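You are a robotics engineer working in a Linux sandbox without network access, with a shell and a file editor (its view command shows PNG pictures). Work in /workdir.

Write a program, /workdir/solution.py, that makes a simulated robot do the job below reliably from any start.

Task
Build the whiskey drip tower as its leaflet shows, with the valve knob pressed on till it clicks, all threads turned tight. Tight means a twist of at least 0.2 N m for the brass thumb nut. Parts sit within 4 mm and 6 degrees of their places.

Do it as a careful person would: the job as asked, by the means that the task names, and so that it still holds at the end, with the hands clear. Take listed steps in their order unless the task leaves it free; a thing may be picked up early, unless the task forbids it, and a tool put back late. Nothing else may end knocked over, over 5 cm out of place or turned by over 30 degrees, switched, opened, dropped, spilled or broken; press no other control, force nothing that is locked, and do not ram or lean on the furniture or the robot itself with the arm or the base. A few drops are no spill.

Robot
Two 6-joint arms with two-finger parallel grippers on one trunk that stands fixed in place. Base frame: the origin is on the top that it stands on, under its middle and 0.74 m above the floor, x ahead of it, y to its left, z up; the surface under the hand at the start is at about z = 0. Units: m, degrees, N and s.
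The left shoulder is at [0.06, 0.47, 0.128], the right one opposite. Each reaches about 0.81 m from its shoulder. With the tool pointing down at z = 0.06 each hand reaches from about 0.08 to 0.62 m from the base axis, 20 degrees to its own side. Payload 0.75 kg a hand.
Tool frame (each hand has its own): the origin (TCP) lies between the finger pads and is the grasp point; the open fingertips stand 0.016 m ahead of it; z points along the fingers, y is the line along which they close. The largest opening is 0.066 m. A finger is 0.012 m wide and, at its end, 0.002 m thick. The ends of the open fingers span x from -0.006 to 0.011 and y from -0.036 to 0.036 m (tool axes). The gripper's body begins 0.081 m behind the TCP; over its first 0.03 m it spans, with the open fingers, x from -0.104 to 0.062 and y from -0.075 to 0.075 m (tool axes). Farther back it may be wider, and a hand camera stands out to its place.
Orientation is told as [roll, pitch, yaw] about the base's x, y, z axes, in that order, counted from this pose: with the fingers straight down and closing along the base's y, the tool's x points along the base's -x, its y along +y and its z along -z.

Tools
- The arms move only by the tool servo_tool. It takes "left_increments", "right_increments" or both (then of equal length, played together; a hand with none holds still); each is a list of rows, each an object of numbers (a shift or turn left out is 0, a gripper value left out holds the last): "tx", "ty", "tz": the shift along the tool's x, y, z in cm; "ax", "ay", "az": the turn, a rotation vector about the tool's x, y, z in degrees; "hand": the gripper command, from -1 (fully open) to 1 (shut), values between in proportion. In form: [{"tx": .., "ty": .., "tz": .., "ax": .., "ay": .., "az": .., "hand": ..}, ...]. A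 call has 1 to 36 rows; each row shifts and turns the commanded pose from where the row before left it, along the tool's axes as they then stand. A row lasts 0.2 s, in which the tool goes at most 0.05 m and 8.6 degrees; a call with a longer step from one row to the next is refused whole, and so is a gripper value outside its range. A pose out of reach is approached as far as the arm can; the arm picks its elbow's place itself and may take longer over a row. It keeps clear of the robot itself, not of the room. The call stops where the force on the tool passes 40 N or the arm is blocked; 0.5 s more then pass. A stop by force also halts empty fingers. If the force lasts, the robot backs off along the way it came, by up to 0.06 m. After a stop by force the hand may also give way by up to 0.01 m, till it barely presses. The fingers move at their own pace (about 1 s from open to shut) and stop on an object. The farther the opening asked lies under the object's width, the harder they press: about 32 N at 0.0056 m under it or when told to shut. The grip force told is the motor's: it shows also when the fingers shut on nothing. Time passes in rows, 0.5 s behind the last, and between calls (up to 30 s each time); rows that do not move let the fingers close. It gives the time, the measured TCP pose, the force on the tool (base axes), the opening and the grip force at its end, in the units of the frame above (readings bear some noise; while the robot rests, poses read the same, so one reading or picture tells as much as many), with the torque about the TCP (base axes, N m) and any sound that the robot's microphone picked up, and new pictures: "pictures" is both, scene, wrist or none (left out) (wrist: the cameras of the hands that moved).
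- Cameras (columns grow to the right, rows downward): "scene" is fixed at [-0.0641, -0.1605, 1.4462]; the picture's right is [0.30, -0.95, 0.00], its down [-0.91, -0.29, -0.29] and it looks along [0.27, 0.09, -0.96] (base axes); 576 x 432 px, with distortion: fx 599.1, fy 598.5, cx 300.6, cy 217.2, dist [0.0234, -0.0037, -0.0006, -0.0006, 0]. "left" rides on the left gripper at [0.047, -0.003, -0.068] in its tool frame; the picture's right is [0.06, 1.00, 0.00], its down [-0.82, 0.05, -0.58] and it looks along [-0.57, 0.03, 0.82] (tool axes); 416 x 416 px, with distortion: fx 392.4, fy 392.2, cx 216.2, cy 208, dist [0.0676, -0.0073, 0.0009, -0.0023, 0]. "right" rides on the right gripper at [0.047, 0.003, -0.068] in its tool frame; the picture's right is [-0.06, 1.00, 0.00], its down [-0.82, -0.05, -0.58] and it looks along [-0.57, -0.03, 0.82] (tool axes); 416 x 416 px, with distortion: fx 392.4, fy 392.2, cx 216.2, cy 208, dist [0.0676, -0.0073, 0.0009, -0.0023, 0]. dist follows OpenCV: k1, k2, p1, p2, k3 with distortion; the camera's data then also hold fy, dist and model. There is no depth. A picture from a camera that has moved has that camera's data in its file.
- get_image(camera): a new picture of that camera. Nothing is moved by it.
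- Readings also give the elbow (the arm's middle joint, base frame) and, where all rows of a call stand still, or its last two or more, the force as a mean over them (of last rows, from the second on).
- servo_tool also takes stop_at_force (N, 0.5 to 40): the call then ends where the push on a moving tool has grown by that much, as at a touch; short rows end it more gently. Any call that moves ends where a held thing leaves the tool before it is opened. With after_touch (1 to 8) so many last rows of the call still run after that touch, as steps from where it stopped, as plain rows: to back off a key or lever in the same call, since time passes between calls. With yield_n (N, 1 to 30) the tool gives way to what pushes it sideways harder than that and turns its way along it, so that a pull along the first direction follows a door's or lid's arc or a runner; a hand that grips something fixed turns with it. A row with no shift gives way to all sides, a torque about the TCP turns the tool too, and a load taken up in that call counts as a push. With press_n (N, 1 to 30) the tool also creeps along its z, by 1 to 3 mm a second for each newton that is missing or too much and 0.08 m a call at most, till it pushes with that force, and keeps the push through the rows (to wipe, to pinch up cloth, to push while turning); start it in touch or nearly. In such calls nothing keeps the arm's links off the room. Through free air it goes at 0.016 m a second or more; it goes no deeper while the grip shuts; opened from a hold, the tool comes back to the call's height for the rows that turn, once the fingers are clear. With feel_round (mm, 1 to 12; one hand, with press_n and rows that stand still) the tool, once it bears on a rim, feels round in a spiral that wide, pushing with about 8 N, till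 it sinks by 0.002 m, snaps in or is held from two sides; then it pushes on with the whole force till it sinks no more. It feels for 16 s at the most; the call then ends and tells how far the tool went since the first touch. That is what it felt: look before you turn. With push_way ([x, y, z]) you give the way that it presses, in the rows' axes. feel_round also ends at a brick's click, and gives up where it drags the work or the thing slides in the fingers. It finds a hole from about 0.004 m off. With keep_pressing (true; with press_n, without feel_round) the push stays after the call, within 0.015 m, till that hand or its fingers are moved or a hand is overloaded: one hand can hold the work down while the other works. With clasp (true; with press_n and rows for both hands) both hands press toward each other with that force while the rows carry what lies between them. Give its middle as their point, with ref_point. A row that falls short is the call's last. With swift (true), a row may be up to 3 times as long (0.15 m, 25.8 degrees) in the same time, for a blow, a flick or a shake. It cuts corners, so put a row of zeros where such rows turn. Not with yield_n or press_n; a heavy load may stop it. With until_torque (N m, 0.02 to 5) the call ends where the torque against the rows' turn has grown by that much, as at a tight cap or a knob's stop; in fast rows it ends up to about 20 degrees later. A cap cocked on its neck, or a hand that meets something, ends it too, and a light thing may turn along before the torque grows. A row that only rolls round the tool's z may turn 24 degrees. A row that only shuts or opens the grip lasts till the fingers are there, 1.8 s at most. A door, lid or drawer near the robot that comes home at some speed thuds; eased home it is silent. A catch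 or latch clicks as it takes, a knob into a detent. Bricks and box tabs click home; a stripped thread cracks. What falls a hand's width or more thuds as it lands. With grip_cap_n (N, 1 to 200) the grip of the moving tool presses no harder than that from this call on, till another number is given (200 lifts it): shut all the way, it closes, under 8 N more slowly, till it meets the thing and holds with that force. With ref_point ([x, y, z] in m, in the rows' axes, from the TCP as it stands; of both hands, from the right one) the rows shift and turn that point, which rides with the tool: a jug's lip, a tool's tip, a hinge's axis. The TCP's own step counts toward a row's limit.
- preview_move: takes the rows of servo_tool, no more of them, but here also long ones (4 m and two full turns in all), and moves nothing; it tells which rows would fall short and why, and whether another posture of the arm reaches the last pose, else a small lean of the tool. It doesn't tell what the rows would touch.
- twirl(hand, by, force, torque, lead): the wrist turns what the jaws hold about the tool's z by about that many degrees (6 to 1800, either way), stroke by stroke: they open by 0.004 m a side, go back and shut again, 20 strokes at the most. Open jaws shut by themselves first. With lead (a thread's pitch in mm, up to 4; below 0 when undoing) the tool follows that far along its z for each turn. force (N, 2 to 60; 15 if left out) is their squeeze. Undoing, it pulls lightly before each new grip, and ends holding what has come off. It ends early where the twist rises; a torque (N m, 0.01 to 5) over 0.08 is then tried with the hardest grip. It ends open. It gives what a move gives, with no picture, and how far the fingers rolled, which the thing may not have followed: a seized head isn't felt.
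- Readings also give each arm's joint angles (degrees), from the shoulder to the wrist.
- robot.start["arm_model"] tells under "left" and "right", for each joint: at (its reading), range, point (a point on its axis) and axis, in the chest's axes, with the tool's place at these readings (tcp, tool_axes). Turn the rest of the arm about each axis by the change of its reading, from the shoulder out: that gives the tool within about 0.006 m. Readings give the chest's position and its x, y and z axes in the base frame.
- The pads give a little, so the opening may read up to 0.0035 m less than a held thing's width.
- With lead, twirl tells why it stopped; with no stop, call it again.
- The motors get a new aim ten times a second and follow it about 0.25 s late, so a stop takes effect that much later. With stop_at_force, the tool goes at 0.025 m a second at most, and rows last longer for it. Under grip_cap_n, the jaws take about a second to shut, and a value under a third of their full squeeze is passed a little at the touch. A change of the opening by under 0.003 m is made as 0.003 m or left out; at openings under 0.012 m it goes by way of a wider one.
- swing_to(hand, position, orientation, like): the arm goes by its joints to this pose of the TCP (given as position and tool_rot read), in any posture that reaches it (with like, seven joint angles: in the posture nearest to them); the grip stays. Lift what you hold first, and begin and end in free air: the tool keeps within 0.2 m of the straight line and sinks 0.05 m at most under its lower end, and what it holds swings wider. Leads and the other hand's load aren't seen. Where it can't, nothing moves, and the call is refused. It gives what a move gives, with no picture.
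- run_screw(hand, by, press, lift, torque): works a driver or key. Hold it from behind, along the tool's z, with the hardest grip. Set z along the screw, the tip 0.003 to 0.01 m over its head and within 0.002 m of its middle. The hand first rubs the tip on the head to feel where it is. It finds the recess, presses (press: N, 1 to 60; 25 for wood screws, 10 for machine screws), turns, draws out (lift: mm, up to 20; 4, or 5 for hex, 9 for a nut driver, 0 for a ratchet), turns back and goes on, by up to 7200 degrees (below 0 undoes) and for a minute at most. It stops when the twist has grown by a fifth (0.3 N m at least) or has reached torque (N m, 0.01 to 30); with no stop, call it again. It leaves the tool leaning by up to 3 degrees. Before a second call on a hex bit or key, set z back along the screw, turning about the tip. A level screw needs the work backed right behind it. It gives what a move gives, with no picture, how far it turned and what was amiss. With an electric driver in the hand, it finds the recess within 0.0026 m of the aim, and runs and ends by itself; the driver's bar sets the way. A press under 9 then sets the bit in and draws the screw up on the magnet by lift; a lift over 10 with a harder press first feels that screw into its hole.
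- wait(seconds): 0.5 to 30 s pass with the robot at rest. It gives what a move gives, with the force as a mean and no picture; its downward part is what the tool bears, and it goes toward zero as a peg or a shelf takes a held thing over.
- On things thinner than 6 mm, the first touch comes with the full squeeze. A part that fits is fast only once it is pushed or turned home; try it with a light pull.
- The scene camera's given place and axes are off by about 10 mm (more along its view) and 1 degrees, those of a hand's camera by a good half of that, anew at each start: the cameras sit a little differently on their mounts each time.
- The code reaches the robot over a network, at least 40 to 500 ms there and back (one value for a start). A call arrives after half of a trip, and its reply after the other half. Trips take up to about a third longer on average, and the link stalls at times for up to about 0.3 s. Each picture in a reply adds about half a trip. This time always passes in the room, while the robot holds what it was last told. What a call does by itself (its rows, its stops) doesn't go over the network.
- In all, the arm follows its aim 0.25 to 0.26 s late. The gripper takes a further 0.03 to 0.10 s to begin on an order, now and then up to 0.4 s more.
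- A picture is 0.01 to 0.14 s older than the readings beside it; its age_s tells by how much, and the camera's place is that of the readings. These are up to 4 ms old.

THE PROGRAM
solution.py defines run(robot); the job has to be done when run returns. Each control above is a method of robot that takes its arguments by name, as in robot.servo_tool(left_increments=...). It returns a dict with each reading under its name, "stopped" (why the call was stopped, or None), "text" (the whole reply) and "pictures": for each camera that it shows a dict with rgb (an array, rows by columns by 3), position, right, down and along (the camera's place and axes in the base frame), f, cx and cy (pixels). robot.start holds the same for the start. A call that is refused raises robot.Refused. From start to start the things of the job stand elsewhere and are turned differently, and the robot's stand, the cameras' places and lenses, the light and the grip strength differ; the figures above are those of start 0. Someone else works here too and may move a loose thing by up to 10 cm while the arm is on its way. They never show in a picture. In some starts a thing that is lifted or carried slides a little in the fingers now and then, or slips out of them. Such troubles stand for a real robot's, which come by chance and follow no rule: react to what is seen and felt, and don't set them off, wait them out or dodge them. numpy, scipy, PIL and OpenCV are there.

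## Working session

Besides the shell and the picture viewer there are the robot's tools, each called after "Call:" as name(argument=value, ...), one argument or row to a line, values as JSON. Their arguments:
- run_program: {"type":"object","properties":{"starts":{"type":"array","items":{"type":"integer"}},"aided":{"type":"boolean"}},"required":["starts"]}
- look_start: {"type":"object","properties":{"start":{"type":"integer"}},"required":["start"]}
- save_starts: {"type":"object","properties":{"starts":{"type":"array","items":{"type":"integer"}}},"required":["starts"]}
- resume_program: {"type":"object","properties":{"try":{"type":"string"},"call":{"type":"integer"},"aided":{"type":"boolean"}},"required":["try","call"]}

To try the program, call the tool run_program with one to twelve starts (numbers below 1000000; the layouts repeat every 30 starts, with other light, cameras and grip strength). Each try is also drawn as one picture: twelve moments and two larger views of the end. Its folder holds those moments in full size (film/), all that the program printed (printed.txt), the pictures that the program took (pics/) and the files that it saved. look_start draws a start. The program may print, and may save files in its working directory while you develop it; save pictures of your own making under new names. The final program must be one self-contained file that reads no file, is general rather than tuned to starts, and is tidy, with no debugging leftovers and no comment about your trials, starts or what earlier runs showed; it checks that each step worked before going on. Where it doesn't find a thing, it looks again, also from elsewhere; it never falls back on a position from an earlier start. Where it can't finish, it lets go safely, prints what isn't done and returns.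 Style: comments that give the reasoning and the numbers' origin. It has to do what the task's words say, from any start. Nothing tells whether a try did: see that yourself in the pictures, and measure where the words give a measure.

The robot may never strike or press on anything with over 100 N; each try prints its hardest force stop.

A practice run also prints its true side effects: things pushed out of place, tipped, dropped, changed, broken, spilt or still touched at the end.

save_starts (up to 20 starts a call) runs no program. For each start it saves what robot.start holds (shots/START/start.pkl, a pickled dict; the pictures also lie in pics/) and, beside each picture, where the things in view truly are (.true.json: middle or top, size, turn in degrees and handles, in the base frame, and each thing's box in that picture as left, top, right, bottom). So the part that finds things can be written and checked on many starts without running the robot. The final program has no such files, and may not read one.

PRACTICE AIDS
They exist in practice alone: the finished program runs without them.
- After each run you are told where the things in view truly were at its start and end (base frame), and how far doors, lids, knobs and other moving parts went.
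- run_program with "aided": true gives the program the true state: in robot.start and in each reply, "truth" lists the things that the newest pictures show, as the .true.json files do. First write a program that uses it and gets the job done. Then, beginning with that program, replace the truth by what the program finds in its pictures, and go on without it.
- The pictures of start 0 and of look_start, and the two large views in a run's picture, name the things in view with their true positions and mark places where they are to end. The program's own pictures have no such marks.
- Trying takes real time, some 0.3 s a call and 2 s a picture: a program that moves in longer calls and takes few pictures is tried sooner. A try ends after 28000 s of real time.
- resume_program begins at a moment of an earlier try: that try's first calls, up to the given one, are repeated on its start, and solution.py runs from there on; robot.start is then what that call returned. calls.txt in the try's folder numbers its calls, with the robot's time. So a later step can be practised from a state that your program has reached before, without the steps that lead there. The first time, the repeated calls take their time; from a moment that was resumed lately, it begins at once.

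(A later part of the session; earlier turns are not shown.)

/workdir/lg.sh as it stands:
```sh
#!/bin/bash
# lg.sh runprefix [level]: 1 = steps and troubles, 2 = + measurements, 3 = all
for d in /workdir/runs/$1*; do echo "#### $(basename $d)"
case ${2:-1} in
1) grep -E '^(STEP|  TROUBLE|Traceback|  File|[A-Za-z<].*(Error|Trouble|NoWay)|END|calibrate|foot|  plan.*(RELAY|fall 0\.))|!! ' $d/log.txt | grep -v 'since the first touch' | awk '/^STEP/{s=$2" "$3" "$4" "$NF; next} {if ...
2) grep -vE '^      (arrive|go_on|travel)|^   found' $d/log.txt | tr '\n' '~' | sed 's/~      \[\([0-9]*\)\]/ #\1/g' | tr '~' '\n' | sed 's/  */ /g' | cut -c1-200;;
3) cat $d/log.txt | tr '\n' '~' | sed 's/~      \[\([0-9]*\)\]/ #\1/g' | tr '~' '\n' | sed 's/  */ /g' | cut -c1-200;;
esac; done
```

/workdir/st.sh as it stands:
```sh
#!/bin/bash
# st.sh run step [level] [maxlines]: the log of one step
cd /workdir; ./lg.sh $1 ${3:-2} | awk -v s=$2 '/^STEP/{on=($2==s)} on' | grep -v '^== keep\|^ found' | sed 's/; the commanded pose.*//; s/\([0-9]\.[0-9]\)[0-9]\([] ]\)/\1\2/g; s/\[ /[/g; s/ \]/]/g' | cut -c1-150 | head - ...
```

Call:
run_program(
  starts=[145,147,148,154,132,126,140,165,120,129,127,128],
)

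```text
start 145: the program ran to its end; ended at 3727 s after 1903 calls; force stops 0; side effects: none; picture: runs/047_start145/film.png
truly, at the start (base frame, m): tower foot middle [0.399, 0.0, 0.125], turned -91.0 degrees; catch flask middle [0.316, -0.288, 0.042], turned 174.0 degrees; short copper spacer middle [0.275, 0.175, 0.052], turned -90.0 degrees; long black spacer middle [0.325, 0.2, 0.062], turned -90.0 degrees; short copper spacer middle [0.275, 0.225, 0.052], turned -90.0 degrees; long black spacer middle [0.325, 0.25, 0.062], turned -90.0 degrees; short copper spacer middle [0.275, 0.275, 0.052], turned -90.0 degrees; walnut tower deck middle [0.458, 0.366, 0.024], turned -90.0 degrees; walnut tower deck middle [0.458, 0.214, 0.024], turned -90.0 degrees; clear spice jar middle [0.221, 0.046, 0.035], turned 54.0 degrees; stem filter middle [0.684, -0.296, 0.039], turned 20.0 degrees; spice basket middle [0.369, -0.413, 0.036], turned -86.0 degrees; drip spreader middle [0.143, -0.171, 0.008], turned -27.0 degrees; amber whiskey tank middle [0.492, -0.206, 0.049], turned 14.0 degrees; valve rod middle [0.49, -0.27, 0.057], turned -90.0 degrees; tank lid middle [0.104, -0.022, 0.01], turned -121.0 degrees
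truly, at the end (base frame, m): tower foot middle [0.407, -0.008, 0.125], turned -97.0 degrees; catch flask middle [0.402, -0.006, 0.052], turned -164.0 degrees; short copper spacer middle [0.457, -0.014, 0.062], turned 162.0 degrees; long black spacer middle [0.456, -0.014, 0.168], turned 158.0 degrees; short copper spacer middle [0.369, 0.053, 0.062], turned -140.0 degrees; long black spacer middle [0.369, 0.053, 0.168], turned -127.0 degrees; short copper spacer middle [0.355, -0.057, 0.062], turned -140.0 degrees; long black spacer middle [0.355, -0.056, 0.168], turned -162.0 degrees; walnut tower deck middle [0.409, -0.008, 0.11], turned -98.0 degrees; walnut tower deck middle [0.409, -0.007, 0.226], turned -97.0 degrees; clear spice jar middle [0.403, -0.006, 0.127], turned 25.0 degrees; stem filter middle [0.403, -0.005, 0.157], turned 79.0 degrees; spice basket middle [0.403, -0.004, 0.15], turned 10.0 degrees; drip spreader middle [0.402, -0.005, 0.186], turned -33.0 degrees; amber whiskey tank middle [0.402, -0.006, 0.249], turned 75.0 degrees; valve rod middle [0.402, -0.006, 0.268], turned -94.0 degrees

start 147: the program ran to its end; ended at 3754 s after 1846 calls; force stops 0; side effects: none; picture: runs/047_start147/film.png
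truly, at the start (base frame, m): tower foot middle [0.416, 0.022, 0.125], turned -91.0 degrees; catch flask middle [0.246, -0.175, 0.042], turned -26.0 degrees; short copper spacer middle [0.275, 0.175, 0.052], turned -90.0 degrees; long black spacer middle [0.325, 0.2, 0.062], turned -90.0 degrees; short copper spacer middle [0.275, 0.225, 0.052], turned -90.0 degrees; long black spacer middle [0.325, 0.25, 0.062], turned -90.0 degrees; short copper spacer middle [0.275, 0.275, 0.052], turned -90.0 degrees; long black spacer middle [0.325, 0.3, 0.062], turned -90.0 degrees; walnut tower deck middle [0.458, 0.366, 0.024], turned -90.0 degrees; walnut tower deck middle [0.458, 0.214, 0.024], turned -90.0 degrees; clear spice jar middle [0.185, -0.279, 0.035], turned 43.0 degrees; stem filter middle [0.648, -0.292, 0.039], turned 27.0 degrees; spice basket middle [0.254, 0.087, 0.028], turned -133.0 degrees; drip spreader middle [0.198, -0.438, 0.008], turned -155.0 degrees; amber whiskey tank middle [0.447, -0.191, 0.049], turned 27.0 degrees; valve rod middle [0.49, -0.27, 0.057], turned -90.0 degrees
truly, at the end (base frame, m): tower foot middle [0.41, 0.021, 0.125], turned -92.0 degrees; short copper spacer middle [0.367, 0.078, 0.062], turned -123.0 degrees; long black spacer middle [0.367, 0.078, 0.168], turned -105.0 degrees; short copper spacer middle [0.363, -0.032, 0.062], turned -138.0 degrees; long black spacer middle [0.363, -0.032, 0.168], turned -160.0 degrees; walnut tower deck middle [0.412, 0.022, 0.11], turned -92.0 degrees; walnut tower deck middle [0.412, 0.022, 0.226], turned -92.0 degrees; amber whiskey tank middle [0.405, 0.022, 0.249], turned 84.0 degrees; valve rod middle [0.406, 0.022, 0.268], turned -40.0 degrees; tank lid middle [0.406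, 0.022, 0.292], turned -98.0 degrees; brass thumb nut middle [0.363, -0.032, 0.237], turned -86.0 degrees; brass thumb nut middle [0.46, 0.019, 0.237], turned -33.0 degrees; brass thumb nut middle [0.367, 0.078, 0.237], turned 147.0 degrees; valve knob middle [0.407, 0.023, 0.313], turned -110.0 degrees; tower glass board middle [0.39, -0.27, 0.016], turned -90.0 degrees; tower frame board middle [0.39, 0.29, 0.017], turned -90.0 degrees

start 148: the program ran to its end; ended at 4075 s after 1922 calls; force stops 0; side effects: none; picture: runs/047_start148/film.png
truly, at the start (base frame, m): tower foot middle [0.31, 0.01, 0.125], turned 95.0 degrees; catch flask middle [0.326, -0.267, 0.042], turned -108.0 degrees; long black spacer middle [0.325, 0.2, 0.062], turned -90.0 degrees; short copper spacer middle [0.275, 0.225, 0.052], turned -90.0 degrees; long black spacer middle [0.325, 0.25, 0.062], turned -90.0 degrees; short copper spacer middle [0.275, 0.275, 0.052], turned -90.0 degrees; long black spacer middle [0.325, 0.3, 0.062], turned -90.0 degrees; walnut tower deck middle [0.458, 0.366, 0.024], turned -90.0 degrees; walnut tower deck middle [0.458, 0.214, 0.024], turned -90.0 degrees; clear spice jar middle [0.138, -0.132, 0.035], turned -4.0 degrees; stem filter middle [0.406, -0.401, 0.047], turned 85.0 degrees; spice basket middle [0.452, -0.191, 0.036], turned -100.0 degrees; drip spreader middle [0.551, -0.403, 0.014], turned 89.0 degrees; amber whiskey tank middle [0.184, -0.304, 0.041], turned -161.0 degrees; valve rod middle [0.49, -0.27, 0.057], turned -90.0 degrees; brass thumb nut middle [0.134, 0.165, 0.008], turned -65.0 degrees
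truly, at the end (base frame, m): tower foot middle [0.316, 0.012, 0.125], turned 96.0 degrees; catch flask middle [0.322, 0.013, 0.052], turned -143.0 degrees; short copper spacer middle [0.266, 0.007, 0.062], turned -122.0 degrees; long black spacer middle [0.267, 0.007, 0.168], turned -115.0 degrees; short copper spacer middle [0.356, 0.071, 0.062], turned -157.0 degrees; long black spacer middle [0.356, 0.071, 0.168], turned -159.0 degrees; walnut tower deck middle [0.314, 0.012, 0.11], turned 96.0 degrees; walnut tower deck middle [0.313, 0.011, 0.226], turned 96.0 degrees; amber whiskey tank middle [0.32, 0.013, 0.249], turned -39.0 degrees; valve rod middle [0.321, 0.013, 0.268], turned -95.0 degrees; tank lid middle [0.321, 0.014, 0.292], turned 98.0 degrees; brass thumb nut middle [0.266, 0.007, 0.237], turned -100.0 degrees; brass thumb nut middle [0.366, -0.038, 0.237], turned -94.0 degrees; valve knob middle [0.322, 0.014, 0.313], turned 28.0 degrees; tower frame board middle [0.39, 0.29, 0.017], turned -90.0 degrees; tower glass board middle [0.39, -0.27, 0.016], turned -90.0 degrees

start 154: the program ran to its end; ended at 3764 s after 1843 calls; force stops 0; side effects: none; picture: runs/047_start154/film.png
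truly, at the start (base frame, m): tower foot middle [0.349, 0.004, 0.125], turned -80.0 degrees; catch flask middle [0.305, -0.213, 0.042], turned -25.0 degrees; short copper spacer middle [0.248, 0.208, 0.052], turned -86.0 degrees; long black spacer middle [0.296, 0.236, 0.062], turned -86.0 degrees; short copper spacer middle [0.244, 0.257, 0.052], turned -86.0 degrees; long black spacer middle [0.292, 0.286, 0.062], turned -86.0 degrees; short copper spacer middle [0.241, 0.307, 0.052], turned -86.0 degrees; long black spacer middle [0.289, 0.336, 0.062], turned -86.0 degrees; walnut tower deck middle [0.416, 0.411, 0.024], turned -86.0 degrees; walnut tower deck middle [0.427, 0.259, 0.024], turned -86.0 degrees; clear spice jar middle [0.39, -0.17, 0.045], turned -90.0 degrees; stem filter middle [0.394, -0.331, 0.047], turned 135.0 degrees; spice basket middle [0.568, -0.295, 0.032], turned -145.0 degrees; drip spreader middle [0.152, -0.063, 0.008], turned 133.0 degrees; amber whiskey tank middle [0.079, -0.185, 0.041], turned -169.0 degrees; valve rod middle [0.49, -0.27, 0.057], turned -90.0 degrees
truly, at the end (base frame, m): tower foot middle [0.355, 0.012, 0.125], turned -74.0 degrees; short copper spacer middle [0.297, 0.053, 0.062], turned -115.0 degrees; long black spacer middle [0.296, 0.053, 0.168], turned -118.0 degrees; short copper spacer middle [0.327, -0.053, 0.062], turned -148.0 degrees; long black spacer middle [0.326, -0.053, 0.168], turned -147.0 degrees; walnut tower deck middle [0.357, 0.014, 0.226], turned -74.0 degrees; walnut tower deck middle [0.357, 0.013, 0.11], turned -74.0 degrees; clear spice jar middle [0.35, 0.014, 0.127], turned -51.0 degrees; amber whiskey tank middle [0.349, 0.01, 0.249], turned 87.0 degrees; valve rod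 middle [0.349, 0.01, 0.268], turned -82.0 degrees; tank lid middle [0.349, 0.01, 0.292], turned -149.0 degrees; brass thumb nut middle [0.403, 0.026, 0.237], turned 103.0 degrees; brass thumb nut middle [0.297, 0.053, 0.237], turned 63.0 degrees; brass thumb nut middle [0.326, -0.053, 0.237], turned -15.0 degrees; valve knob middle [0.348, 0.01, 0.313], turned -156.0 degrees; tower frame board middle [0.354, 0.33, 0.017], turned -86.0 degrees

start 132: the program ran to its end; ended at 3918 s after 2067 calls; force stops 0; side effects: none; picture: runs/047_start132/film.png
truly, at the start (base frame, m): tower foot middle [0.413, 0.002, 0.125], turned 100.0 degrees; catch flask middle [0.662, -0.233, 0.034], turned -101.0 degrees; short copper spacer middle [0.258, 0.175, 0.052], turned -93.0 degrees; long black spacer middle [0.309, 0.197, 0.062], turned -93.0 degrees; short copper spacer middle [0.261, 0.225, 0.052], turned -93.0 degrees; long black spacer middle [0.312, 0.247, 0.062], turned -93.0 degrees; short copper spacer middle [0.263, 0.275, 0.052], turned -93.0 degrees; long black spacer middle [0.315, 0.297, 0.062], turned -93.0 degrees; walnut tower deck middle [0.45, 0.356, 0.024], turned -93.0 degrees; walnut tower deck middle [0.443, 0.204, 0.024], turned -93.0 degrees; clear spice jar middle [0.446, -0.181, 0.043], turned 81.0 degrees; stem filter middle [0.108, -0.03, 0.039], turned 135.0 degrees; spice basket middle [0.333, -0.489, 0.028], turned 19.0 degrees; drip spreader middle [0.161, -0.286, 0.008], turned 24.0 degrees; amber whiskey tank middle [0.248, 0.01, 0.041], turned -134.0 degrees; valve rod middle [0.49, -0.27, 0.057], turned -90.0 degrees
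truly, at the end (base frame, m): tower foot middle [0.418, 0.005, 0.125], turned 101.0 degrees; catch flask middle [0.423, 0.007, 0.052], turned -80.0 degrees; short copper spacer middle [0.369, -0.004, 0.062], turned -140.0 degrees; long black spacer middle [0.369, -0.005, 0.168], turned -128.0 degrees; walnut tower deck middle [0.416, 0.004, 0.11], turned 101.0 degrees; walnut tower deck middle [0.416, 0.005, 0.226], turned 101.0 degrees; clear spice jar middle [0.424, 0.007, 0.127], turned 108.0 degrees; spice basket middle [0.425, 0.007, 0.15], turned 75.0 degrees; amber whiskey tank middle [0.424, 0.007, 0.249], turned -139.0 degrees; valve rod middle [0.423, 0.006, 0.268], turned -25.0 degrees; tank lid middle [0.423, 0.006, 0.292], turned -9.0 degrees; brass thumb nut middle [0.452, 0.067, 0.237], turned 38.0 degrees; brass thumb nut middle [0.472, -0.041, 0.237], turned -58.0 degrees; brass thumb nut middle [0.369, -0.004, 0.237], turned 83.0 degrees; valve knob middle [0.423, 0.005, 0.313], turned 178.0 degrees; tower frame board middle [0.379, 0.284, 0.017], turned -93.0 degrees

start 126: the program ran to its end; ended at 4070 s after 1658 calls; force stops 0; side effects: none; picture: runs/047_start126/film.png
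truly, at the start (base frame, m): tower foot middle [0.411, 0.016, 0.125], turned -77.0 degrees; catch flask middle [0.2, 0.033, 0.034], turned 88.0 degrees; short copper spacer middle [0.269, 0.194, 0.052], turned -90.0 degrees; long black spacer middle [0.319, 0.219, 0.062], turned -90.0 degrees; short copper spacer middle [0.269, 0.244, 0.052], turned -90.0 degrees; long black spacer middle [0.319, 0.269, 0.062], turned -90.0 degrees; short copper spacer middle [0.269, 0.294, 0.052], turned -90.0 degrees; long black spacer middle [0.319, 0.319, 0.062], turned -90.0 degrees; walnut tower deck middle [0.451, 0.386, 0.024], turned -90.0 degrees; walnut tower deck middle [0.451, 0.234, 0.024], turned -90.0 degrees; clear spice jar middle [0.297, -0.439, 0.035], turned -88.0 degrees; stem filter middle [0.553, -0.272, 0.045], turned -108.0 degrees; spice basket middle [0.259, -0.065, 0.028], turned 50.0 degrees; drip spreader middle [0.286, -0.309, 0.016], turned -42.0 degrees; amber whiskey tank middle [0.502, -0.335, 0.037], turned -155.0 degrees; valve rod middle [0.49, -0.27, 0.057], turned -90.0 degrees
truly, at the end (base frame, m): tower foot middle [0.411, 0.016, 0.125], turned -77.0 degrees; catch flask middle [0.407, 0.014, 0.052], turned 129.0 degrees; short copper spacer middle [0.46, 0.027, 0.062], turned 174.0 degrees; long black spacer middle [0.319, 0.219, 0.062], turned -90.0 degrees; short copper spacer middle [0.356, 0.06, 0.062], turned -120.0 degrees; long black spacer middle [0.319, 0.269, 0.062], turned -90.0 degrees; short copper spacer middle [0.38, -0.047, 0.062], turned -129.0 degrees; long black spacer middle [0.319, 0.319, 0.062], turned -90.0 degrees; walnut tower deck middle [0.413, 0.017, 0.11], turned -78.0 degrees; walnut tower deck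 middle [0.108, 0.188, 0.004], turned 103.0 degrees; clear spice jar middle [0.405, 0.016, 0.127], turned 70.0 degrees; stem filter middle [0.405, 0.017, 0.157], turned -52.0 degrees; spice basket middle [0.405, 0.017, 0.153], turned 53.0 degrees; drip spreader middle [0.286, -0.309, 0.016], turned -42.0 degrees; amber whiskey tank middle [0.502, -0.335, 0.037], turned -155.0 degrees; valve rod middle [0.49, -0.27, 0.057], turned -90.0 degrees

start 140: the program ran to its end; ended at 3722 s after 1740 calls; force stops 0; side effects: none; picture: runs/047_start140/film.png
truly, at the start (base frame, m): tower foot middle [0.401, 0.005, 0.125], turned -85.0 degrees; catch flask middle [0.373, -0.4, 0.042], turned 76.0 degrees; short copper spacer middle [0.275, 0.175, 0.052], turned -90.0 degrees; long black spacer middle [0.325, 0.2, 0.062], turned -90.0 degrees; short copper spacer middle [0.275, 0.225, 0.052], turned -90.0 degrees; long black spacer middle [0.325, 0.25, 0.062], turned -90.0 degrees; short copper spacer middle [0.275, 0.275, 0.052], turned -90.0 degrees; walnut tower deck middle [0.458, 0.366, 0.024], turned -90.0 degrees; walnut tower deck middle [0.458, 0.214, 0.024], turned -90.0 degrees; clear spice jar middle [0.566, -0.249, 0.032], turned 15.0 degrees; stem filter middle [0.196, -0.055, 0.039], turned 5.0 degrees; spice basket middle [0.325, -0.181, 0.036], turned 1.0 degrees; drip spreader middle [0.29, -0.486, 0.008], turned -20.0 degrees; amber whiskey tank middle [0.13, -0.27, 0.041], turned 160.0 degrees; valve rod middle [0.49, -0.27, 0.057], turned -90.0 degrees; tank lid middle [0.651, -0.366, 0.01], turned -93.0 degrees
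truly, at the end (base frame, m): tower foot middle [0.403, 0.005, 0.125], turned -84.0 degrees; short copper spacer middle [0.354, 0.055, 0.062], turned -113.0 degrees; long black spacer middle [0.353, 0.056, 0.168], turned -114.0 degrees; short copper spacer middle [0.364, -0.055, 0.062], turned -147.0 degrees; long black spacer middle [0.364, -0.054, 0.168], turned -154.0 degrees; walnut tower deck middle [0.406, 0.005, 0.11], turned -85.0 degrees; walnut tower deck middle [0.405, 0.006, 0.226], turned -84.0 degrees; amber whiskey tank middle [0.399, 0.006, 0.249], turned -126.0 degrees; valve rod middle [0.399, 0.006, 0.268], turned -28.0 degrees; tank lid middle [0.399, 0.006, 0.292], turned -21.0 degrees; brass thumb nut middle [0.453, 0.01, 0.237], turned 146.0 degrees; brass thumb nut middle [0.364, -0.054, 0.237], turned 54.0 degrees; brass thumb nut middle [0.353, 0.055, 0.237], turned 131.0 degrees; valve knob middle [0.399, 0.006, 0.313], turned 70.0 degrees; tower frame board middle [0.39, 0.29, 0.017], turned -90.0 degrees; tower glass board middle [0.39, -0.27, 0.016], turned -90.0 degrees

start 165: the program ran to its end; ended at 3722 s after 1937 calls; force stops 0; side effects: none; picture: runs/047_start165/film.png
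truly, at the start (base frame, m): tower foot middle [0.383, 0.002, 0.125], turned 180.0 degrees; catch flask middle [0.301, -0.246, 0.042], turned -65.0 degrees; short copper spacer middle [0.275, 0.175, 0.052], turned -90.0 degrees; long black spacer middle [0.325, 0.2, 0.062], turned -90.0 degrees; short copper spacer middle [0.275, 0.225, 0.052], turned -90.0 degrees; short copper spacer middle [0.275, 0.275, 0.052], turned -90.0 degrees; long black spacer middle [0.325, 0.3, 0.062], turned -90.0 degrees; walnut tower deck middle [0.458, 0.366, 0.024], turned -90.0 degrees; walnut tower deck middle [0.458, 0.214, 0.024], turned -90.0 degrees; clear spice jar middle [0.652, -0.341, 0.035], turned 167.0 degrees; stem filter middle [0.556, -0.248, 0.044], turned -124.0 degrees; spice basket middle [0.204, -0.293, 0.028], turned -48.0 degrees; drip spreader middle [0.529, -0.468, 0.008], turned 88.0 degrees; amber whiskey tank middle [0.226, 0.048, 0.041], turned -122.0 degrees; valve rod middle [0.49, -0.27, 0.057], turned -90.0 degrees; tank lid middle [0.348, -0.334, 0.018], turned 65.0 degrees
truly, at the end (base frame, m): tower foot middle [0.387, 0.008, 0.125], turned -177.0 degrees; catch flask middle [0.387, 0.013, 0.052], turned -15.0 degrees; short copper spacer middle [0.389, -0.042, 0.062], turned -128.0 degrees; long black spacer middle [0.389, -0.042, 0.168], turned -140.0 degrees; short copper spacer middle [0.44, 0.056, 0.062], turned 166.0 degrees; long black spacer middle [0.44, 0.056, 0.168], turned 161.0 degrees; short copper spacer middle [0.33, 0.051, 0.062], turned -154.0 degrees; long black spacer middle [0.33, 0.051, 0.168], turned -129.0 degrees; walnut tower deck middle [0.387, 0.006, 0.11], turned -177.0 degrees; walnut tower deck middle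 [0.388, 0.005, 0.226], turned -177.0 degrees; clear spice jar middle [0.389, 0.015, 0.127], turned -112.0 degrees; spice basket middle [0.389, 0.015, 0.15], turned 89.0 degrees; drip spreader middle [0.388, 0.015, 0.186], turned 153.0 degrees; amber whiskey tank middle [0.387, 0.012, 0.249], turned -125.0 degrees; valve rod middle [0.387, 0.012, 0.268], turned -24.0 degrees; tank lid middle [0.388, 0.012, 0.292], turned 145.0 degrees

start 120: the program ran to its end; ended at 3621 s after 1747 calls; force stops 0; side effects: none; picture: runs/047_start120/film.png
truly, at the start (base frame, m): tower foot middle [0.407, 0.013, 0.125], turned -86.0 degrees; catch flask middle [0.223, -0.374, 0.039], turned 129.0 degrees; short copper spacer middle [0.275, 0.175, 0.052], turned -90.0 degrees; long black spacer middle [0.325, 0.2, 0.062], turned -90.0 degrees; short copper spacer middle [0.275, 0.225, 0.052], turned -90.0 degrees; long black spacer middle [0.325, 0.25, 0.062], turned -90.0 degrees; short copper spacer middle [0.275, 0.275, 0.052], turned -90.0 degrees; long black spacer middle [0.325, 0.3, 0.062], turned -90.0 degrees; walnut tower deck middle [0.458, 0.366, 0.024], turned -90.0 degrees; walnut tower deck middle [0.458, 0.214, 0.024], turned -90.0 degrees; clear spice jar middle [0.164, -0.242, 0.035], turned 119.0 degrees; stem filter middle [0.201, -0.002, 0.039], turned -81.0 degrees; spice basket middle [0.302, -0.145, 0.036], turned 157.0 degrees; drip spreader middle [0.638, -0.372, 0.008], turned -95.0 degrees; amber whiskey tank middle [0.179, -0.106, 0.041], turned -107.0 degrees; valve rod middle [0.49, -0.27, 0.057], turned -90.0 degrees
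truly, at the end (base frame, m): tower foot middle [0.408, 0.013, 0.125], turned -86.0 degrees; catch flask middle [0.403, 0.014, 0.052], turned 85.0 degrees; short copper spacer middle [0.457, 0.017, 0.062], turned 167.0 degrees; long black spacer middle [0.457, 0.017, 0.168], turned -155.0 degrees; short copper spacer middle [0.359, 0.065, 0.062], turned -113.0 degrees; long black spacer middle [0.359, 0.066, 0.168], turned -107.0 degrees; short copper spacer middle [0.367, -0.045, 0.062], turned -147.0 degrees; long black spacer middle [0.366, -0.044, 0.168], turned -147.0 degrees; walnut tower deck middle [0.411, 0.014, 0.11], turned -86.0 degrees; walnut tower deck middle [0.409, 0.014, 0.226], turned -86.0 degrees; clear spice jar middle [0.403, 0.013, 0.127], turned -170.0 degrees; stem filter middle [0.402, 0.014, 0.157], turned -41.0 degrees; spice basket middle [0.403, 0.014, 0.15], turned 101.0 degrees; drip spreader middle [0.402, 0.014, 0.187], turned -63.0 degrees; amber whiskey tank middle [0.401, 0.014, 0.249], turned -81.0 degrees; valve rod middle [0.401, 0.013, 0.268], turned -92.0 degrees

start 129: the program ran to its end; ended at 3793 s after 1866 calls; force stops 0; side effects: none; picture: runs/047_start129/film.png
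truly, at the start (base frame, m): tower foot middle [0.225, 0.007, 0.125], turned 2.0 degrees; catch flask middle [0.242, -0.35, 0.042], turned -155.0 degrees; short copper spacer middle [0.275, 0.175, 0.052], turned -90.0 degrees; long black spacer middle [0.325, 0.2, 0.062], turned -90.0 degrees; short copper spacer middle [0.275, 0.225, 0.052], turned -90.0 degrees; long black spacer middle [0.325, 0.25, 0.062], turned -90.0 degrees; long black spacer middle [0.325, 0.3, 0.062], turned -90.0 degrees; walnut tower deck middle [0.458, 0.366, 0.024], turned -90.0 degrees; walnut tower deck middle [0.458, 0.214, 0.024], turned -90.0 degrees; clear spice jar middle [0.449, -0.05, 0.035], turned 14.0 degrees; stem filter middle [0.44, -0.215, 0.047], turned -132.0 degrees; spice basket middle [0.612, -0.325, 0.028], turned -1.0 degrees; drip spreader middle [0.222, -0.467, 0.008], turned 83.0 degrees; amber whiskey tank middle [0.276, -0.205, 0.049], turned -3.0 degrees; valve rod middle [0.49, -0.27, 0.057], turned -90.0 degrees; tank lid middle [0.453, -0.431, 0.015], turned 54.0 degrees
truly, at the end (base frame, m): tower foot middle [0.227, 0.005, 0.125], turned 1.0 degrees; catch flask middle [0.368, 0.178, 0.036], turned -14.0 degrees; short copper spacer middle [0.227, 0.055, 0.062], turned -116.0 degrees; long black spacer middle [0.226, 0.055, 0.168], turned -120.0 degrees; short copper spacer middle [0.172, -0.041, 0.062], turned -163.0 degrees; long black spacer middle [0.172, -0.042, 0.168], turned -164.0 degrees; short copper spacer middle [0.283, -0.04, 0.062], turned 112.0 degrees; walnut tower deck middle [0.228, 0.007, 0.11], turned 1.0 degrees; walnut tower deck middle [0.227, 0.006, 0.226], turned 1.0 degrees; clear spice jar middle [0.228, -0.001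, 0.127], turned -16.0 degrees; spice basket middle [0.229, 0.0, 0.15], turned 48.0 degrees; drip spreader middle [0.228, 0.001, 0.186], turned -112.0 degrees; amber whiskey tank middle [0.225, -0.001, 0.249], turned -17.0 degrees; valve rod middle [0.225, -0.001, 0.268], turned -51.0 degrees; tank lid middle [0.225, -0.001, 0.292], turned 160.0 degrees; brass thumb nut middle [0.226, 0.055, 0.237], turned -25.0 degrees

start 127: the program ran to its end; ended at 868 s after 322 calls; force stops 0; side effects: none; picture: runs/047_start127/film.png
truly, at the start (base frame, m): tower foot middle [0.369, 0.011, 0.125], turned -87.0 degrees; catch flask middle [0.259, -0.189, 0.042], turned 158.0 degrees; short copper spacer middle [0.218, 0.176, 0.052], turned -94.0 degrees; long black spacer middle [0.27, 0.198, 0.062], turned -94.0 degrees; short copper spacer middle [0.221, 0.226, 0.052], turned -94.0 degrees; long black spacer middle [0.273, 0.248, 0.062], turned -94.0 degrees; short copper spacer middle [0.225, 0.276, 0.052], turned -94.0 degrees; long black spacer middle [0.277, 0.298, 0.062], turned -94.0 degrees; walnut tower deck middle [0.413, 0.354, 0.024], turned -94.0 degrees; walnut tower deck middle [0.403, 0.203, 0.024], turned -94.0 degrees; clear spice jar middle [0.518, -0.324, 0.043], turned -97.0 degrees; stem filter middle [0.349, -0.131, 0.047], turned 177.0 degrees; spice basket middle [0.533, -0.407, 0.036], turned -26.0 degrees; drip spreader middle [0.109, -0.337, 0.008], turned -162.0 degrees; amber whiskey tank middle [0.226, -0.011, 0.041], turned -83.0 degrees; valve rod middle [0.49, -0.27, 0.057], turned -90.0 degrees
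truly, at the end (base frame, m): tower foot middle [0.369, 0.011, 0.125], turned -87.0 degrees; catch flask middle [0.353, -0.488, 0.028], turned -46.0 degrees; short copper spacer middle [0.218, 0.176, 0.052], turned -94.0 degrees; long black spacer middle [0.27, 0.198, 0.062], turned -94.0 degrees; short copper spacer middle [0.221, 0.226, 0.052], turned -94.0 degrees; long black spacer middle [0.273, 0.248, 0.062], turned -94.0 degrees; short copper spacer middle [0.225, 0.276, 0.052], turned -94.0 degrees; long black spacer middle [0.277, 0.298, 0.062], turned -94.0 degrees; walnut tower deck middle [0.413, 0.354, 0.024], turned -94.0 degrees; walnut tower deck middle [0.403, 0.203, 0.024], turned -94.0 degrees; clear spice jar middle [0.518, -0.324, 0.043], turned -97.0 degrees; stem filter middle [0.349, -0.131, 0.047], turned 177.0 degrees; spice basket middle [0.533, -0.407, 0.036], turned -26.0 degrees; drip spreader middle [0.109, -0.337, 0.008], turned -162.0 degrees; amber whiskey tank middle [0.226, -0.011, 0.041], turned -83.0 degrees; valve rod middle [0.49, -0.27, 0.057], turned -90.0 degrees

start 128: the program ran to its end; ended at 3794 s after 1907 calls; force stops 0; side effects: none; picture: runs/047_start128/film.png
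truly, at the start (base frame, m): tower foot middle [0.381, 0.018, 0.125], turned -77.0 degrees; short copper spacer middle [0.275, 0.175, 0.052], turned -90.0 degrees; long black spacer middle [0.325, 0.2, 0.062], turned -90.0 degrees; short copper spacer middle [0.275, 0.225, 0.052], turned -90.0 degrees; long black spacer middle [0.325, 0.25, 0.062], turned -90.0 degrees; short copper spacer middle [0.275, 0.275, 0.052], turned -90.0 degrees; long black spacer middle [0.325, 0.3, 0.062], turned -90.0 degrees; walnut tower deck middle [0.458, 0.366, 0.024], turned -90.0 degrees; walnut tower deck middle [0.458, 0.214, 0.024], turned -90.0 degrees; clear spice jar middle [0.39, -0.17, 0.045], turned -90.0 degrees; stem filter middle [0.095, -0.124, 0.039], turned 119.0 degrees; spice basket middle [0.253, -0.364, 0.036], turned 91.0 degrees; drip spreader middle [0.492, -0.398, 0.016], turned 144.0 degrees; amber whiskey tank middle [0.154, 0.061, 0.041], turned -67.0 degrees; valve rod middle [0.49, -0.27, 0.057], turned -90.0 degrees; brass thumb nut middle [0.315, 0.429, 0.016], turned -31.0 degrees
truly, at the end (base frame, m): tower foot middle [0.382, 0.018, 0.125], turned -76.0 degrees; catch flask middle [0.378, 0.017, 0.052], turned 99.0 degrees; short copper spacer middle [0.43, 0.03, 0.062], turned 167.0 degrees; long black spacer middle [0.43, 0.03, 0.168], turned 172.0 degrees; short copper spacer middle [0.325, 0.061, 0.062], turned -135.0 degrees; long black spacer middle [0.325, 0.061, 0.168], turned -114.0 degrees; short copper spacer middle [0.351, -0.047, 0.062], turned -135.0 degrees; long black spacer middle [0.351, -0.046, 0.168], turned 171.0 degrees; walnut tower deck middle [0.385, 0.019, 0.11], turned -76.0 degrees; walnut tower deck middle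 [0.383, 0.019, 0.226], turned -76.0 degrees; clear spice jar middle [0.379, 0.019, 0.127], turned -47.0 degrees; stem filter middle [0.378, 0.019, 0.157], turned 112.0 degrees; spice basket middle [0.378, 0.019, 0.15], turned -154.0 degrees; drip spreader middle [0.377, 0.019, 0.186], turned -175.0 degrees; amber whiskey tank middle [0.375, 0.017, 0.249], turned -15.0 degrees; valve rod middle [0.469, -0.235, 0.021], turned 165.0 degrees
```

```bash
cd /workdir; cat > sm.sh <<'E'
for d in runs/$1*; do echo "$(basename $d): $(grep -E '^(LEFT|GIVE|END|Traceback)' $d/log.txt | tr '\n' ' ')"; awk '/^STEP/{s=$2} /TROUBLE/{print "    ["s"]"$0}' $d/log.txt | cut -c1-130 | uniq -c; done
E
bash sm.sh 047
```

```text
047_start120: LEFT [] END t=3621 real 7023 
047_start126: GIVE UP the grasp chosen does not suit the drip spreader as it lies LEFT [8, 9, 10, 11, 12, 13, 14, 15, 16, 17, 18, 19] END t=4070 real 5192 
      1     [7]  TROUBLE the spice basket is not on its seat
      1     [8]  TROUBLE the drip spreader cannot be taken as it has to be
      4     [8]  TROUBLE the grasp chosen does not suit the drip spreader as it lies
      2     [8]  TROUBLE no grasp suits the drip spreader
      1     [8]  TROUBLE the grasp chosen does not suit the drip spreader as it lies
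047_start127: GIVE UP the grasp chosen does not suit the catch flask as it lies LEFT [0, 1, 2, 3, 4, 5, 6, 7, 8, 9, 10, 11, 12, 13, 14, 15, 16, 17, 18, 19] END t=868 real 1157 
      1     [0]  TROUBLE no free way for the right arm
      1     [0]  TROUBLE the catch flask does not go on
      6     [0]  TROUBLE the grasp chosen does not suit the catch flask as it lies
047_start128: GIVE UP no free way for the left arm LEFT [17, 18, 19] END t=3794 real 6513 
      1     [17]  TROUBLE the right arm was stopped: stopped in row 4 (right hand): the held thing left the tool; the commanded pose is no
      1     [17]  TROUBLE no free way for the right arm
      2     [17]  TROUBLE the fingers did not close on the valve rod as they should
      4     [17]  TROUBLE no free way for the left arm
047_start129: LEFT [] END t=3792 real 6671 
      2     [0]  TROUBLE no free way for the right arm
      1     [0]  TROUBLE the fingers did not close on the catch flask as they should
      1     [11]  TROUBLE the left arm was stopped: stopped in row 4 (left hand): the held thing left the tool; the commanded pose is now 
      1     [17]  TROUBLE the right arm was stopped: stopped in row 4 (right hand): the held thing left the tool; the commanded pose is no
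047_start132: LEFT [] END t=3918 real 7270 
      1     [12]  TROUBLE the right arm was stopped: stopped in row 5 (right hand): the held thing left the tool; the commanded pose is no
047_start140: LEFT [] END t=3722 real 6944 
047_start145: LEFT [] END t=3727 real 7174 
047_start147: LEFT [] END t=3754 real 7783 
047_start148: LEFT [] END t=4074 real 7217 
      1     [17]  TROUBLE the right arm was stopped: stopped in row 4 (right hand): the held thing left the tool; the commanded pose is no
047_start154: LEFT [] END t=3764 real 6910 
047_start165: LEFT [] END t=3722 real 6991 
      1     [7]  TROUBLE the spice basket is not on its seat
      1     [13]  TROUBLE the grasp chosen does not suit the brass thumb nut as it lies
```

```bash
cd /workdir && ./st.sh 047_start129 0 2 70; echo; ./st.sh 047_start127 0 2 70
```

```text
STEP 0 catch flask t=215
 plan flask right lean -64 w 29.6 cost 1.3 fall 0 from [239.6 -351.5 8.4] 
 refit [2.1 -2.1 -1.7] z 6.7 tilt 1.4 score 0.5 0.5 #1
 refit [-0.3 0.4 1.1] z 7.8 tilt 0.6 score 0.4 0.3 #2
 gripped 27.8 32.8 [1.6 -1.0 0.9]
 in hand [12.8 1.0 8.2] [-0.3 0.4 0.6] score 0.3 0.4 0 #3
 measure: load-entry [-0.5 1.1 11.9] tilt [-0.5 0.5] seat moved [0.0 -0.6 -1.1] scores 0.3 0.6 [90, -60, -160] #4
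 in hand [54.4 0.6 32.2] [-0.3 -3.8 0.6] score 0.3 0.5 2 #5
 TROUBLE no free way for the right arm
STEP 0 catch flask t=323
 tower [0.0 0.1 0.] yaw -0.0 2021
 in hand [0. -0. 0.] [-0. -0. -0.] score 0.0 0.0 0 #6
 in hand [44.6 0.0 28.5] [-0.1 -1.7 0.2] score 0.3 0.4 2 #7
 measure: load-entry [1.2 2.7 10.6] tilt [-1.8 -0.5] seat moved [-0.0 -1.3 0.1] scores 0.2 0.6 [90, -59, -160] #8
 in hand [53.8 -0.1 34.8] [0.0 -2.1 -0.0] score 0.2 0.5 2 #9
 TROUBLE no free way for the right arm
STEP 0 catch flask t=396
 in hand [-0. 0. -0.] [0. -0. -0.] score 0.0 0.0 0 #10
 in hand [1.5 0.0 4.5] [-0.2 17.3 0.4] score 0.2 0.3 2 #11
 press [0.2 0.2 -8.8] F [0.9 -0.4 0.6]
 !! t=440 heard: thud
 refit [0. 0. 0.] z -8.4 tilt 0.1 score 0.0 0.0 #12
 tower [0.1 -0.0 0.] yaw 0.0 2033
 plan flask left lean 64 w 56.0 cost 6.2 fall 0.0 from [233.2 1.8 83.0] ('RELAY', array([297. , 439.44, 36.]))
 refit [2.2 0.4 -0.7] z 82.3 tilt 171.3 score 0.4 0.3 #13
 refit [-0.9 1.6 1.5] z 83.8 tilt 170.9 score 0.3 0.3 #14
 gripped 1.1 32.7 [-11.9 -5.3 -0.0]
 TROUBLE the fingers did not close on the catch flask as they should
STEP 0 catch flask t=520
 tower [-0.0 -0.1 0.] yaw -0.2 2097
 inspect [2.4 -2.2 -0.3] tilt 0.4 score 0.4 #15

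STEP 0 catch flask t=234
 plan flask right lean -64 w 29.6 cost 0.8 fall 0 from [256.8 -188.1 8.4] 
 refit [-0.5 3.9 -1.4] z 7.0 tilt 1.4 score 0.5 0.5 #1
 refit [-0.1 -1.8 1.3] z 8.4 tilt 0.7 score 0.5 0.5 #2
 gripped 28.1 32.9 [-1.0 0.2 1.3]
 in hand [13.7 1.3 4.8] [0. -0.0 0.0] score 0.3 0.4 0 #3
 measure: load-entry [1.4 0.2 11.4] tilt [0.4 -0.2] seat moved [0.4 -0.9 0.3] scores 0.3 0.6 [114, -80, -160] #4
 in hand [57.1 -0.5 34.1] [0.3 -3.2 -0.6] score 0.3 0.5 2 #5
 TROUBLE no free way for the right arm
STEP 0 catch flask t=332
 tower [0.2 0.0 0.] yaw 0.0 3137
 in hand [-0. 0. -0.] [-0. 0. -0.] score 0.0 0.0 0 #6
 in hand [45.1 -0.4 20.4] [0.2 -0.3 -0.4] score 0.4 0.5 2 #7
 measure: load-entry [2.5 -2.7 11.3] tilt [-3.0 -1.1] seat moved [-0.7 0.6 0.1] scores 0.3 0.6 [107, -80, -160] #8
 in hand [37.7 0.5 17.5] [-0.3 0.7 0.6] score 0.3 0.5 2 #9
 in hand [-0. 0. -0.] [0. 0. 0.] score 0.0 0.0 0 #10
 in hand [47.5 0.0 21.4] [-0. 0.0 -0.0] score 0.3 0.5 2 #11
 measure: load-entry [0.2 -1.9 9.1] tilt [-0.4 -1.7] seat moved [-0.1 0.2 0.4] scores 0.2 0.6 [99, -80, -160] #12
 in hand [35.4 0.3 17.2] [-0.1 1.0 0.3] score 0.3 0.5 2 #13
 in hand [-0. -0. -0.] [0. 0. 0.] score 0.0 0.0 0 #14
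 in hand [49.9 -0.2 27.4] [0.1 -0.9 -0.2] score 0.3 0.4 2 #15
 measure: load-entry [2.4 -2.6 10.3] tilt [-2.1 -0.6] seat moved [-0.5 0.5 0.3] scores 0.3 0.6 [69, -80, -160] #16
 in hand [34.6 -0.1 17.8] [-0.0 0.0 -0.0] score 0.3 0.5 2 #17
 TROUBLE the catch flask does not go on
STEP 0 catch flask t=516
 in hand [-0. 0. -0.] [-0. -0. -0.] score 0.0 0.0 0 #18
 in hand [-0.5 -0.0 -0.2] [0.2 0.0 -0.4] score 0.0 0.0 2 #19
 press [-0.4 0.0 -4.5] F [2.8 -0.1 2.8]
 !! t=564 heard: thud
 refit [0. 0. 0.] z 4.0 tilt 0.1 score 0.0 0.0 #20
 tower [-0.0 0.1 0.] yaw 0.0 3143
 plan flask right lean 64 w 29.6 cost 4.2 fall 0 from [374.9 -463.7 27.6] 
 refit [-0.4 -0.1 -0.1] z 27.5 tilt 91.2 score 0.4 0.4 #21
 TROUBLE the grasp chosen does not suit the catch flask as it lies
STEP 0 catch flask t=610
 tower [0.0 -0.1 0.] yaw -0.0 3263
 refit [-0.6 -0.1 0.7] z 28.2 tilt 90.0 score 0.3 0.4 #22
 plan flask right lean 64 w 29.6 cost 13.6 fall 0 from [373.8 -464.1 28.2] 
 refit [0.5 0.5 -0.6] z 27.6 tilt 91.2 score 0.4 0.4 #23
 TROUBLE the grasp chosen does not suit the catch flask as it lies
STEP 0 catch flask t=661
 tower [-0. 0.1 0.] yaw -0.0 3188
 refit [-0.4 -0.5 0.8] z 28.5 tilt 90.0 score 0.3 0.4 #24
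 plan flask right lean 64 w 29.6 cost 17.1 fall 0 from [373.9 -464.1 28.4] 
 refit [0.8 0.1 -1.0] z 27.4 tilt 91.0 score 0.4 0.4 #25
 TROUBLE the grasp chosen does not suit the catch flask as it lies
STEP 0 catch flask t=712
 tower [-0.0 -0.0 0.] yaw -0.0 3263
 refit [-0.8 -0.2 0.6] z 28.1 tilt 89.9 score 0.3 0.4 #26
 plan flask right lean 64 w 29.6 cost 20.4 fall 0 from [373.8 -464.1 28.0] 
 refit [0.6 0.1 -0.7] z 27.4 tilt 91.0 score 0.4 0.4 #27
 TROUBLE the grasp chosen does not suit the catch flask as it lies
STEP 0 catch flask t=762
 tower [-0.1 0.0 0.] yaw -0.0 3209
 refit [-0.6 -0.3 0.8] z 28.3 tilt 90.0 score 0.3 0.4 #28
 plan flask right lean 64 w 29.6 cost 26.1 fall 0 from [373.8 -464.3 28.2] 
 refit [0.4 0.7 -0.5] z 27.7 tilt 91.3 score 0.4 0.4 #29
 TROUBLE the grasp chosen does not suit the catch flask as it lies
STEP 0 catch flask t=812
 tower [-0.0 0.0 0.] yaw 0.0 3261
 refit [-0.6 -0.4 0.6] z 28.4 tilt 90.1 score 0.3 0.4 #30
 plan flask right lean 64 w 29.6 cost 30.1 fall 0 from [373.6 -464.0 28.3] 
 refit [0.7 0.2 -0.5] z 27.8 tilt 91.4 score 0.4 0.4 #31
 TROUBLE the grasp chosen does not suit the catch flask as it lies
GIVE UP the grasp chosen does not suit the catch flask as it lies
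LEFT [0, 1, 2, 3, 4, 5, 6, 7, 8, 9, 10, 11, 12, 13, 14, 15, 16, 17, 18, 19]
END t=868 real 1157
```

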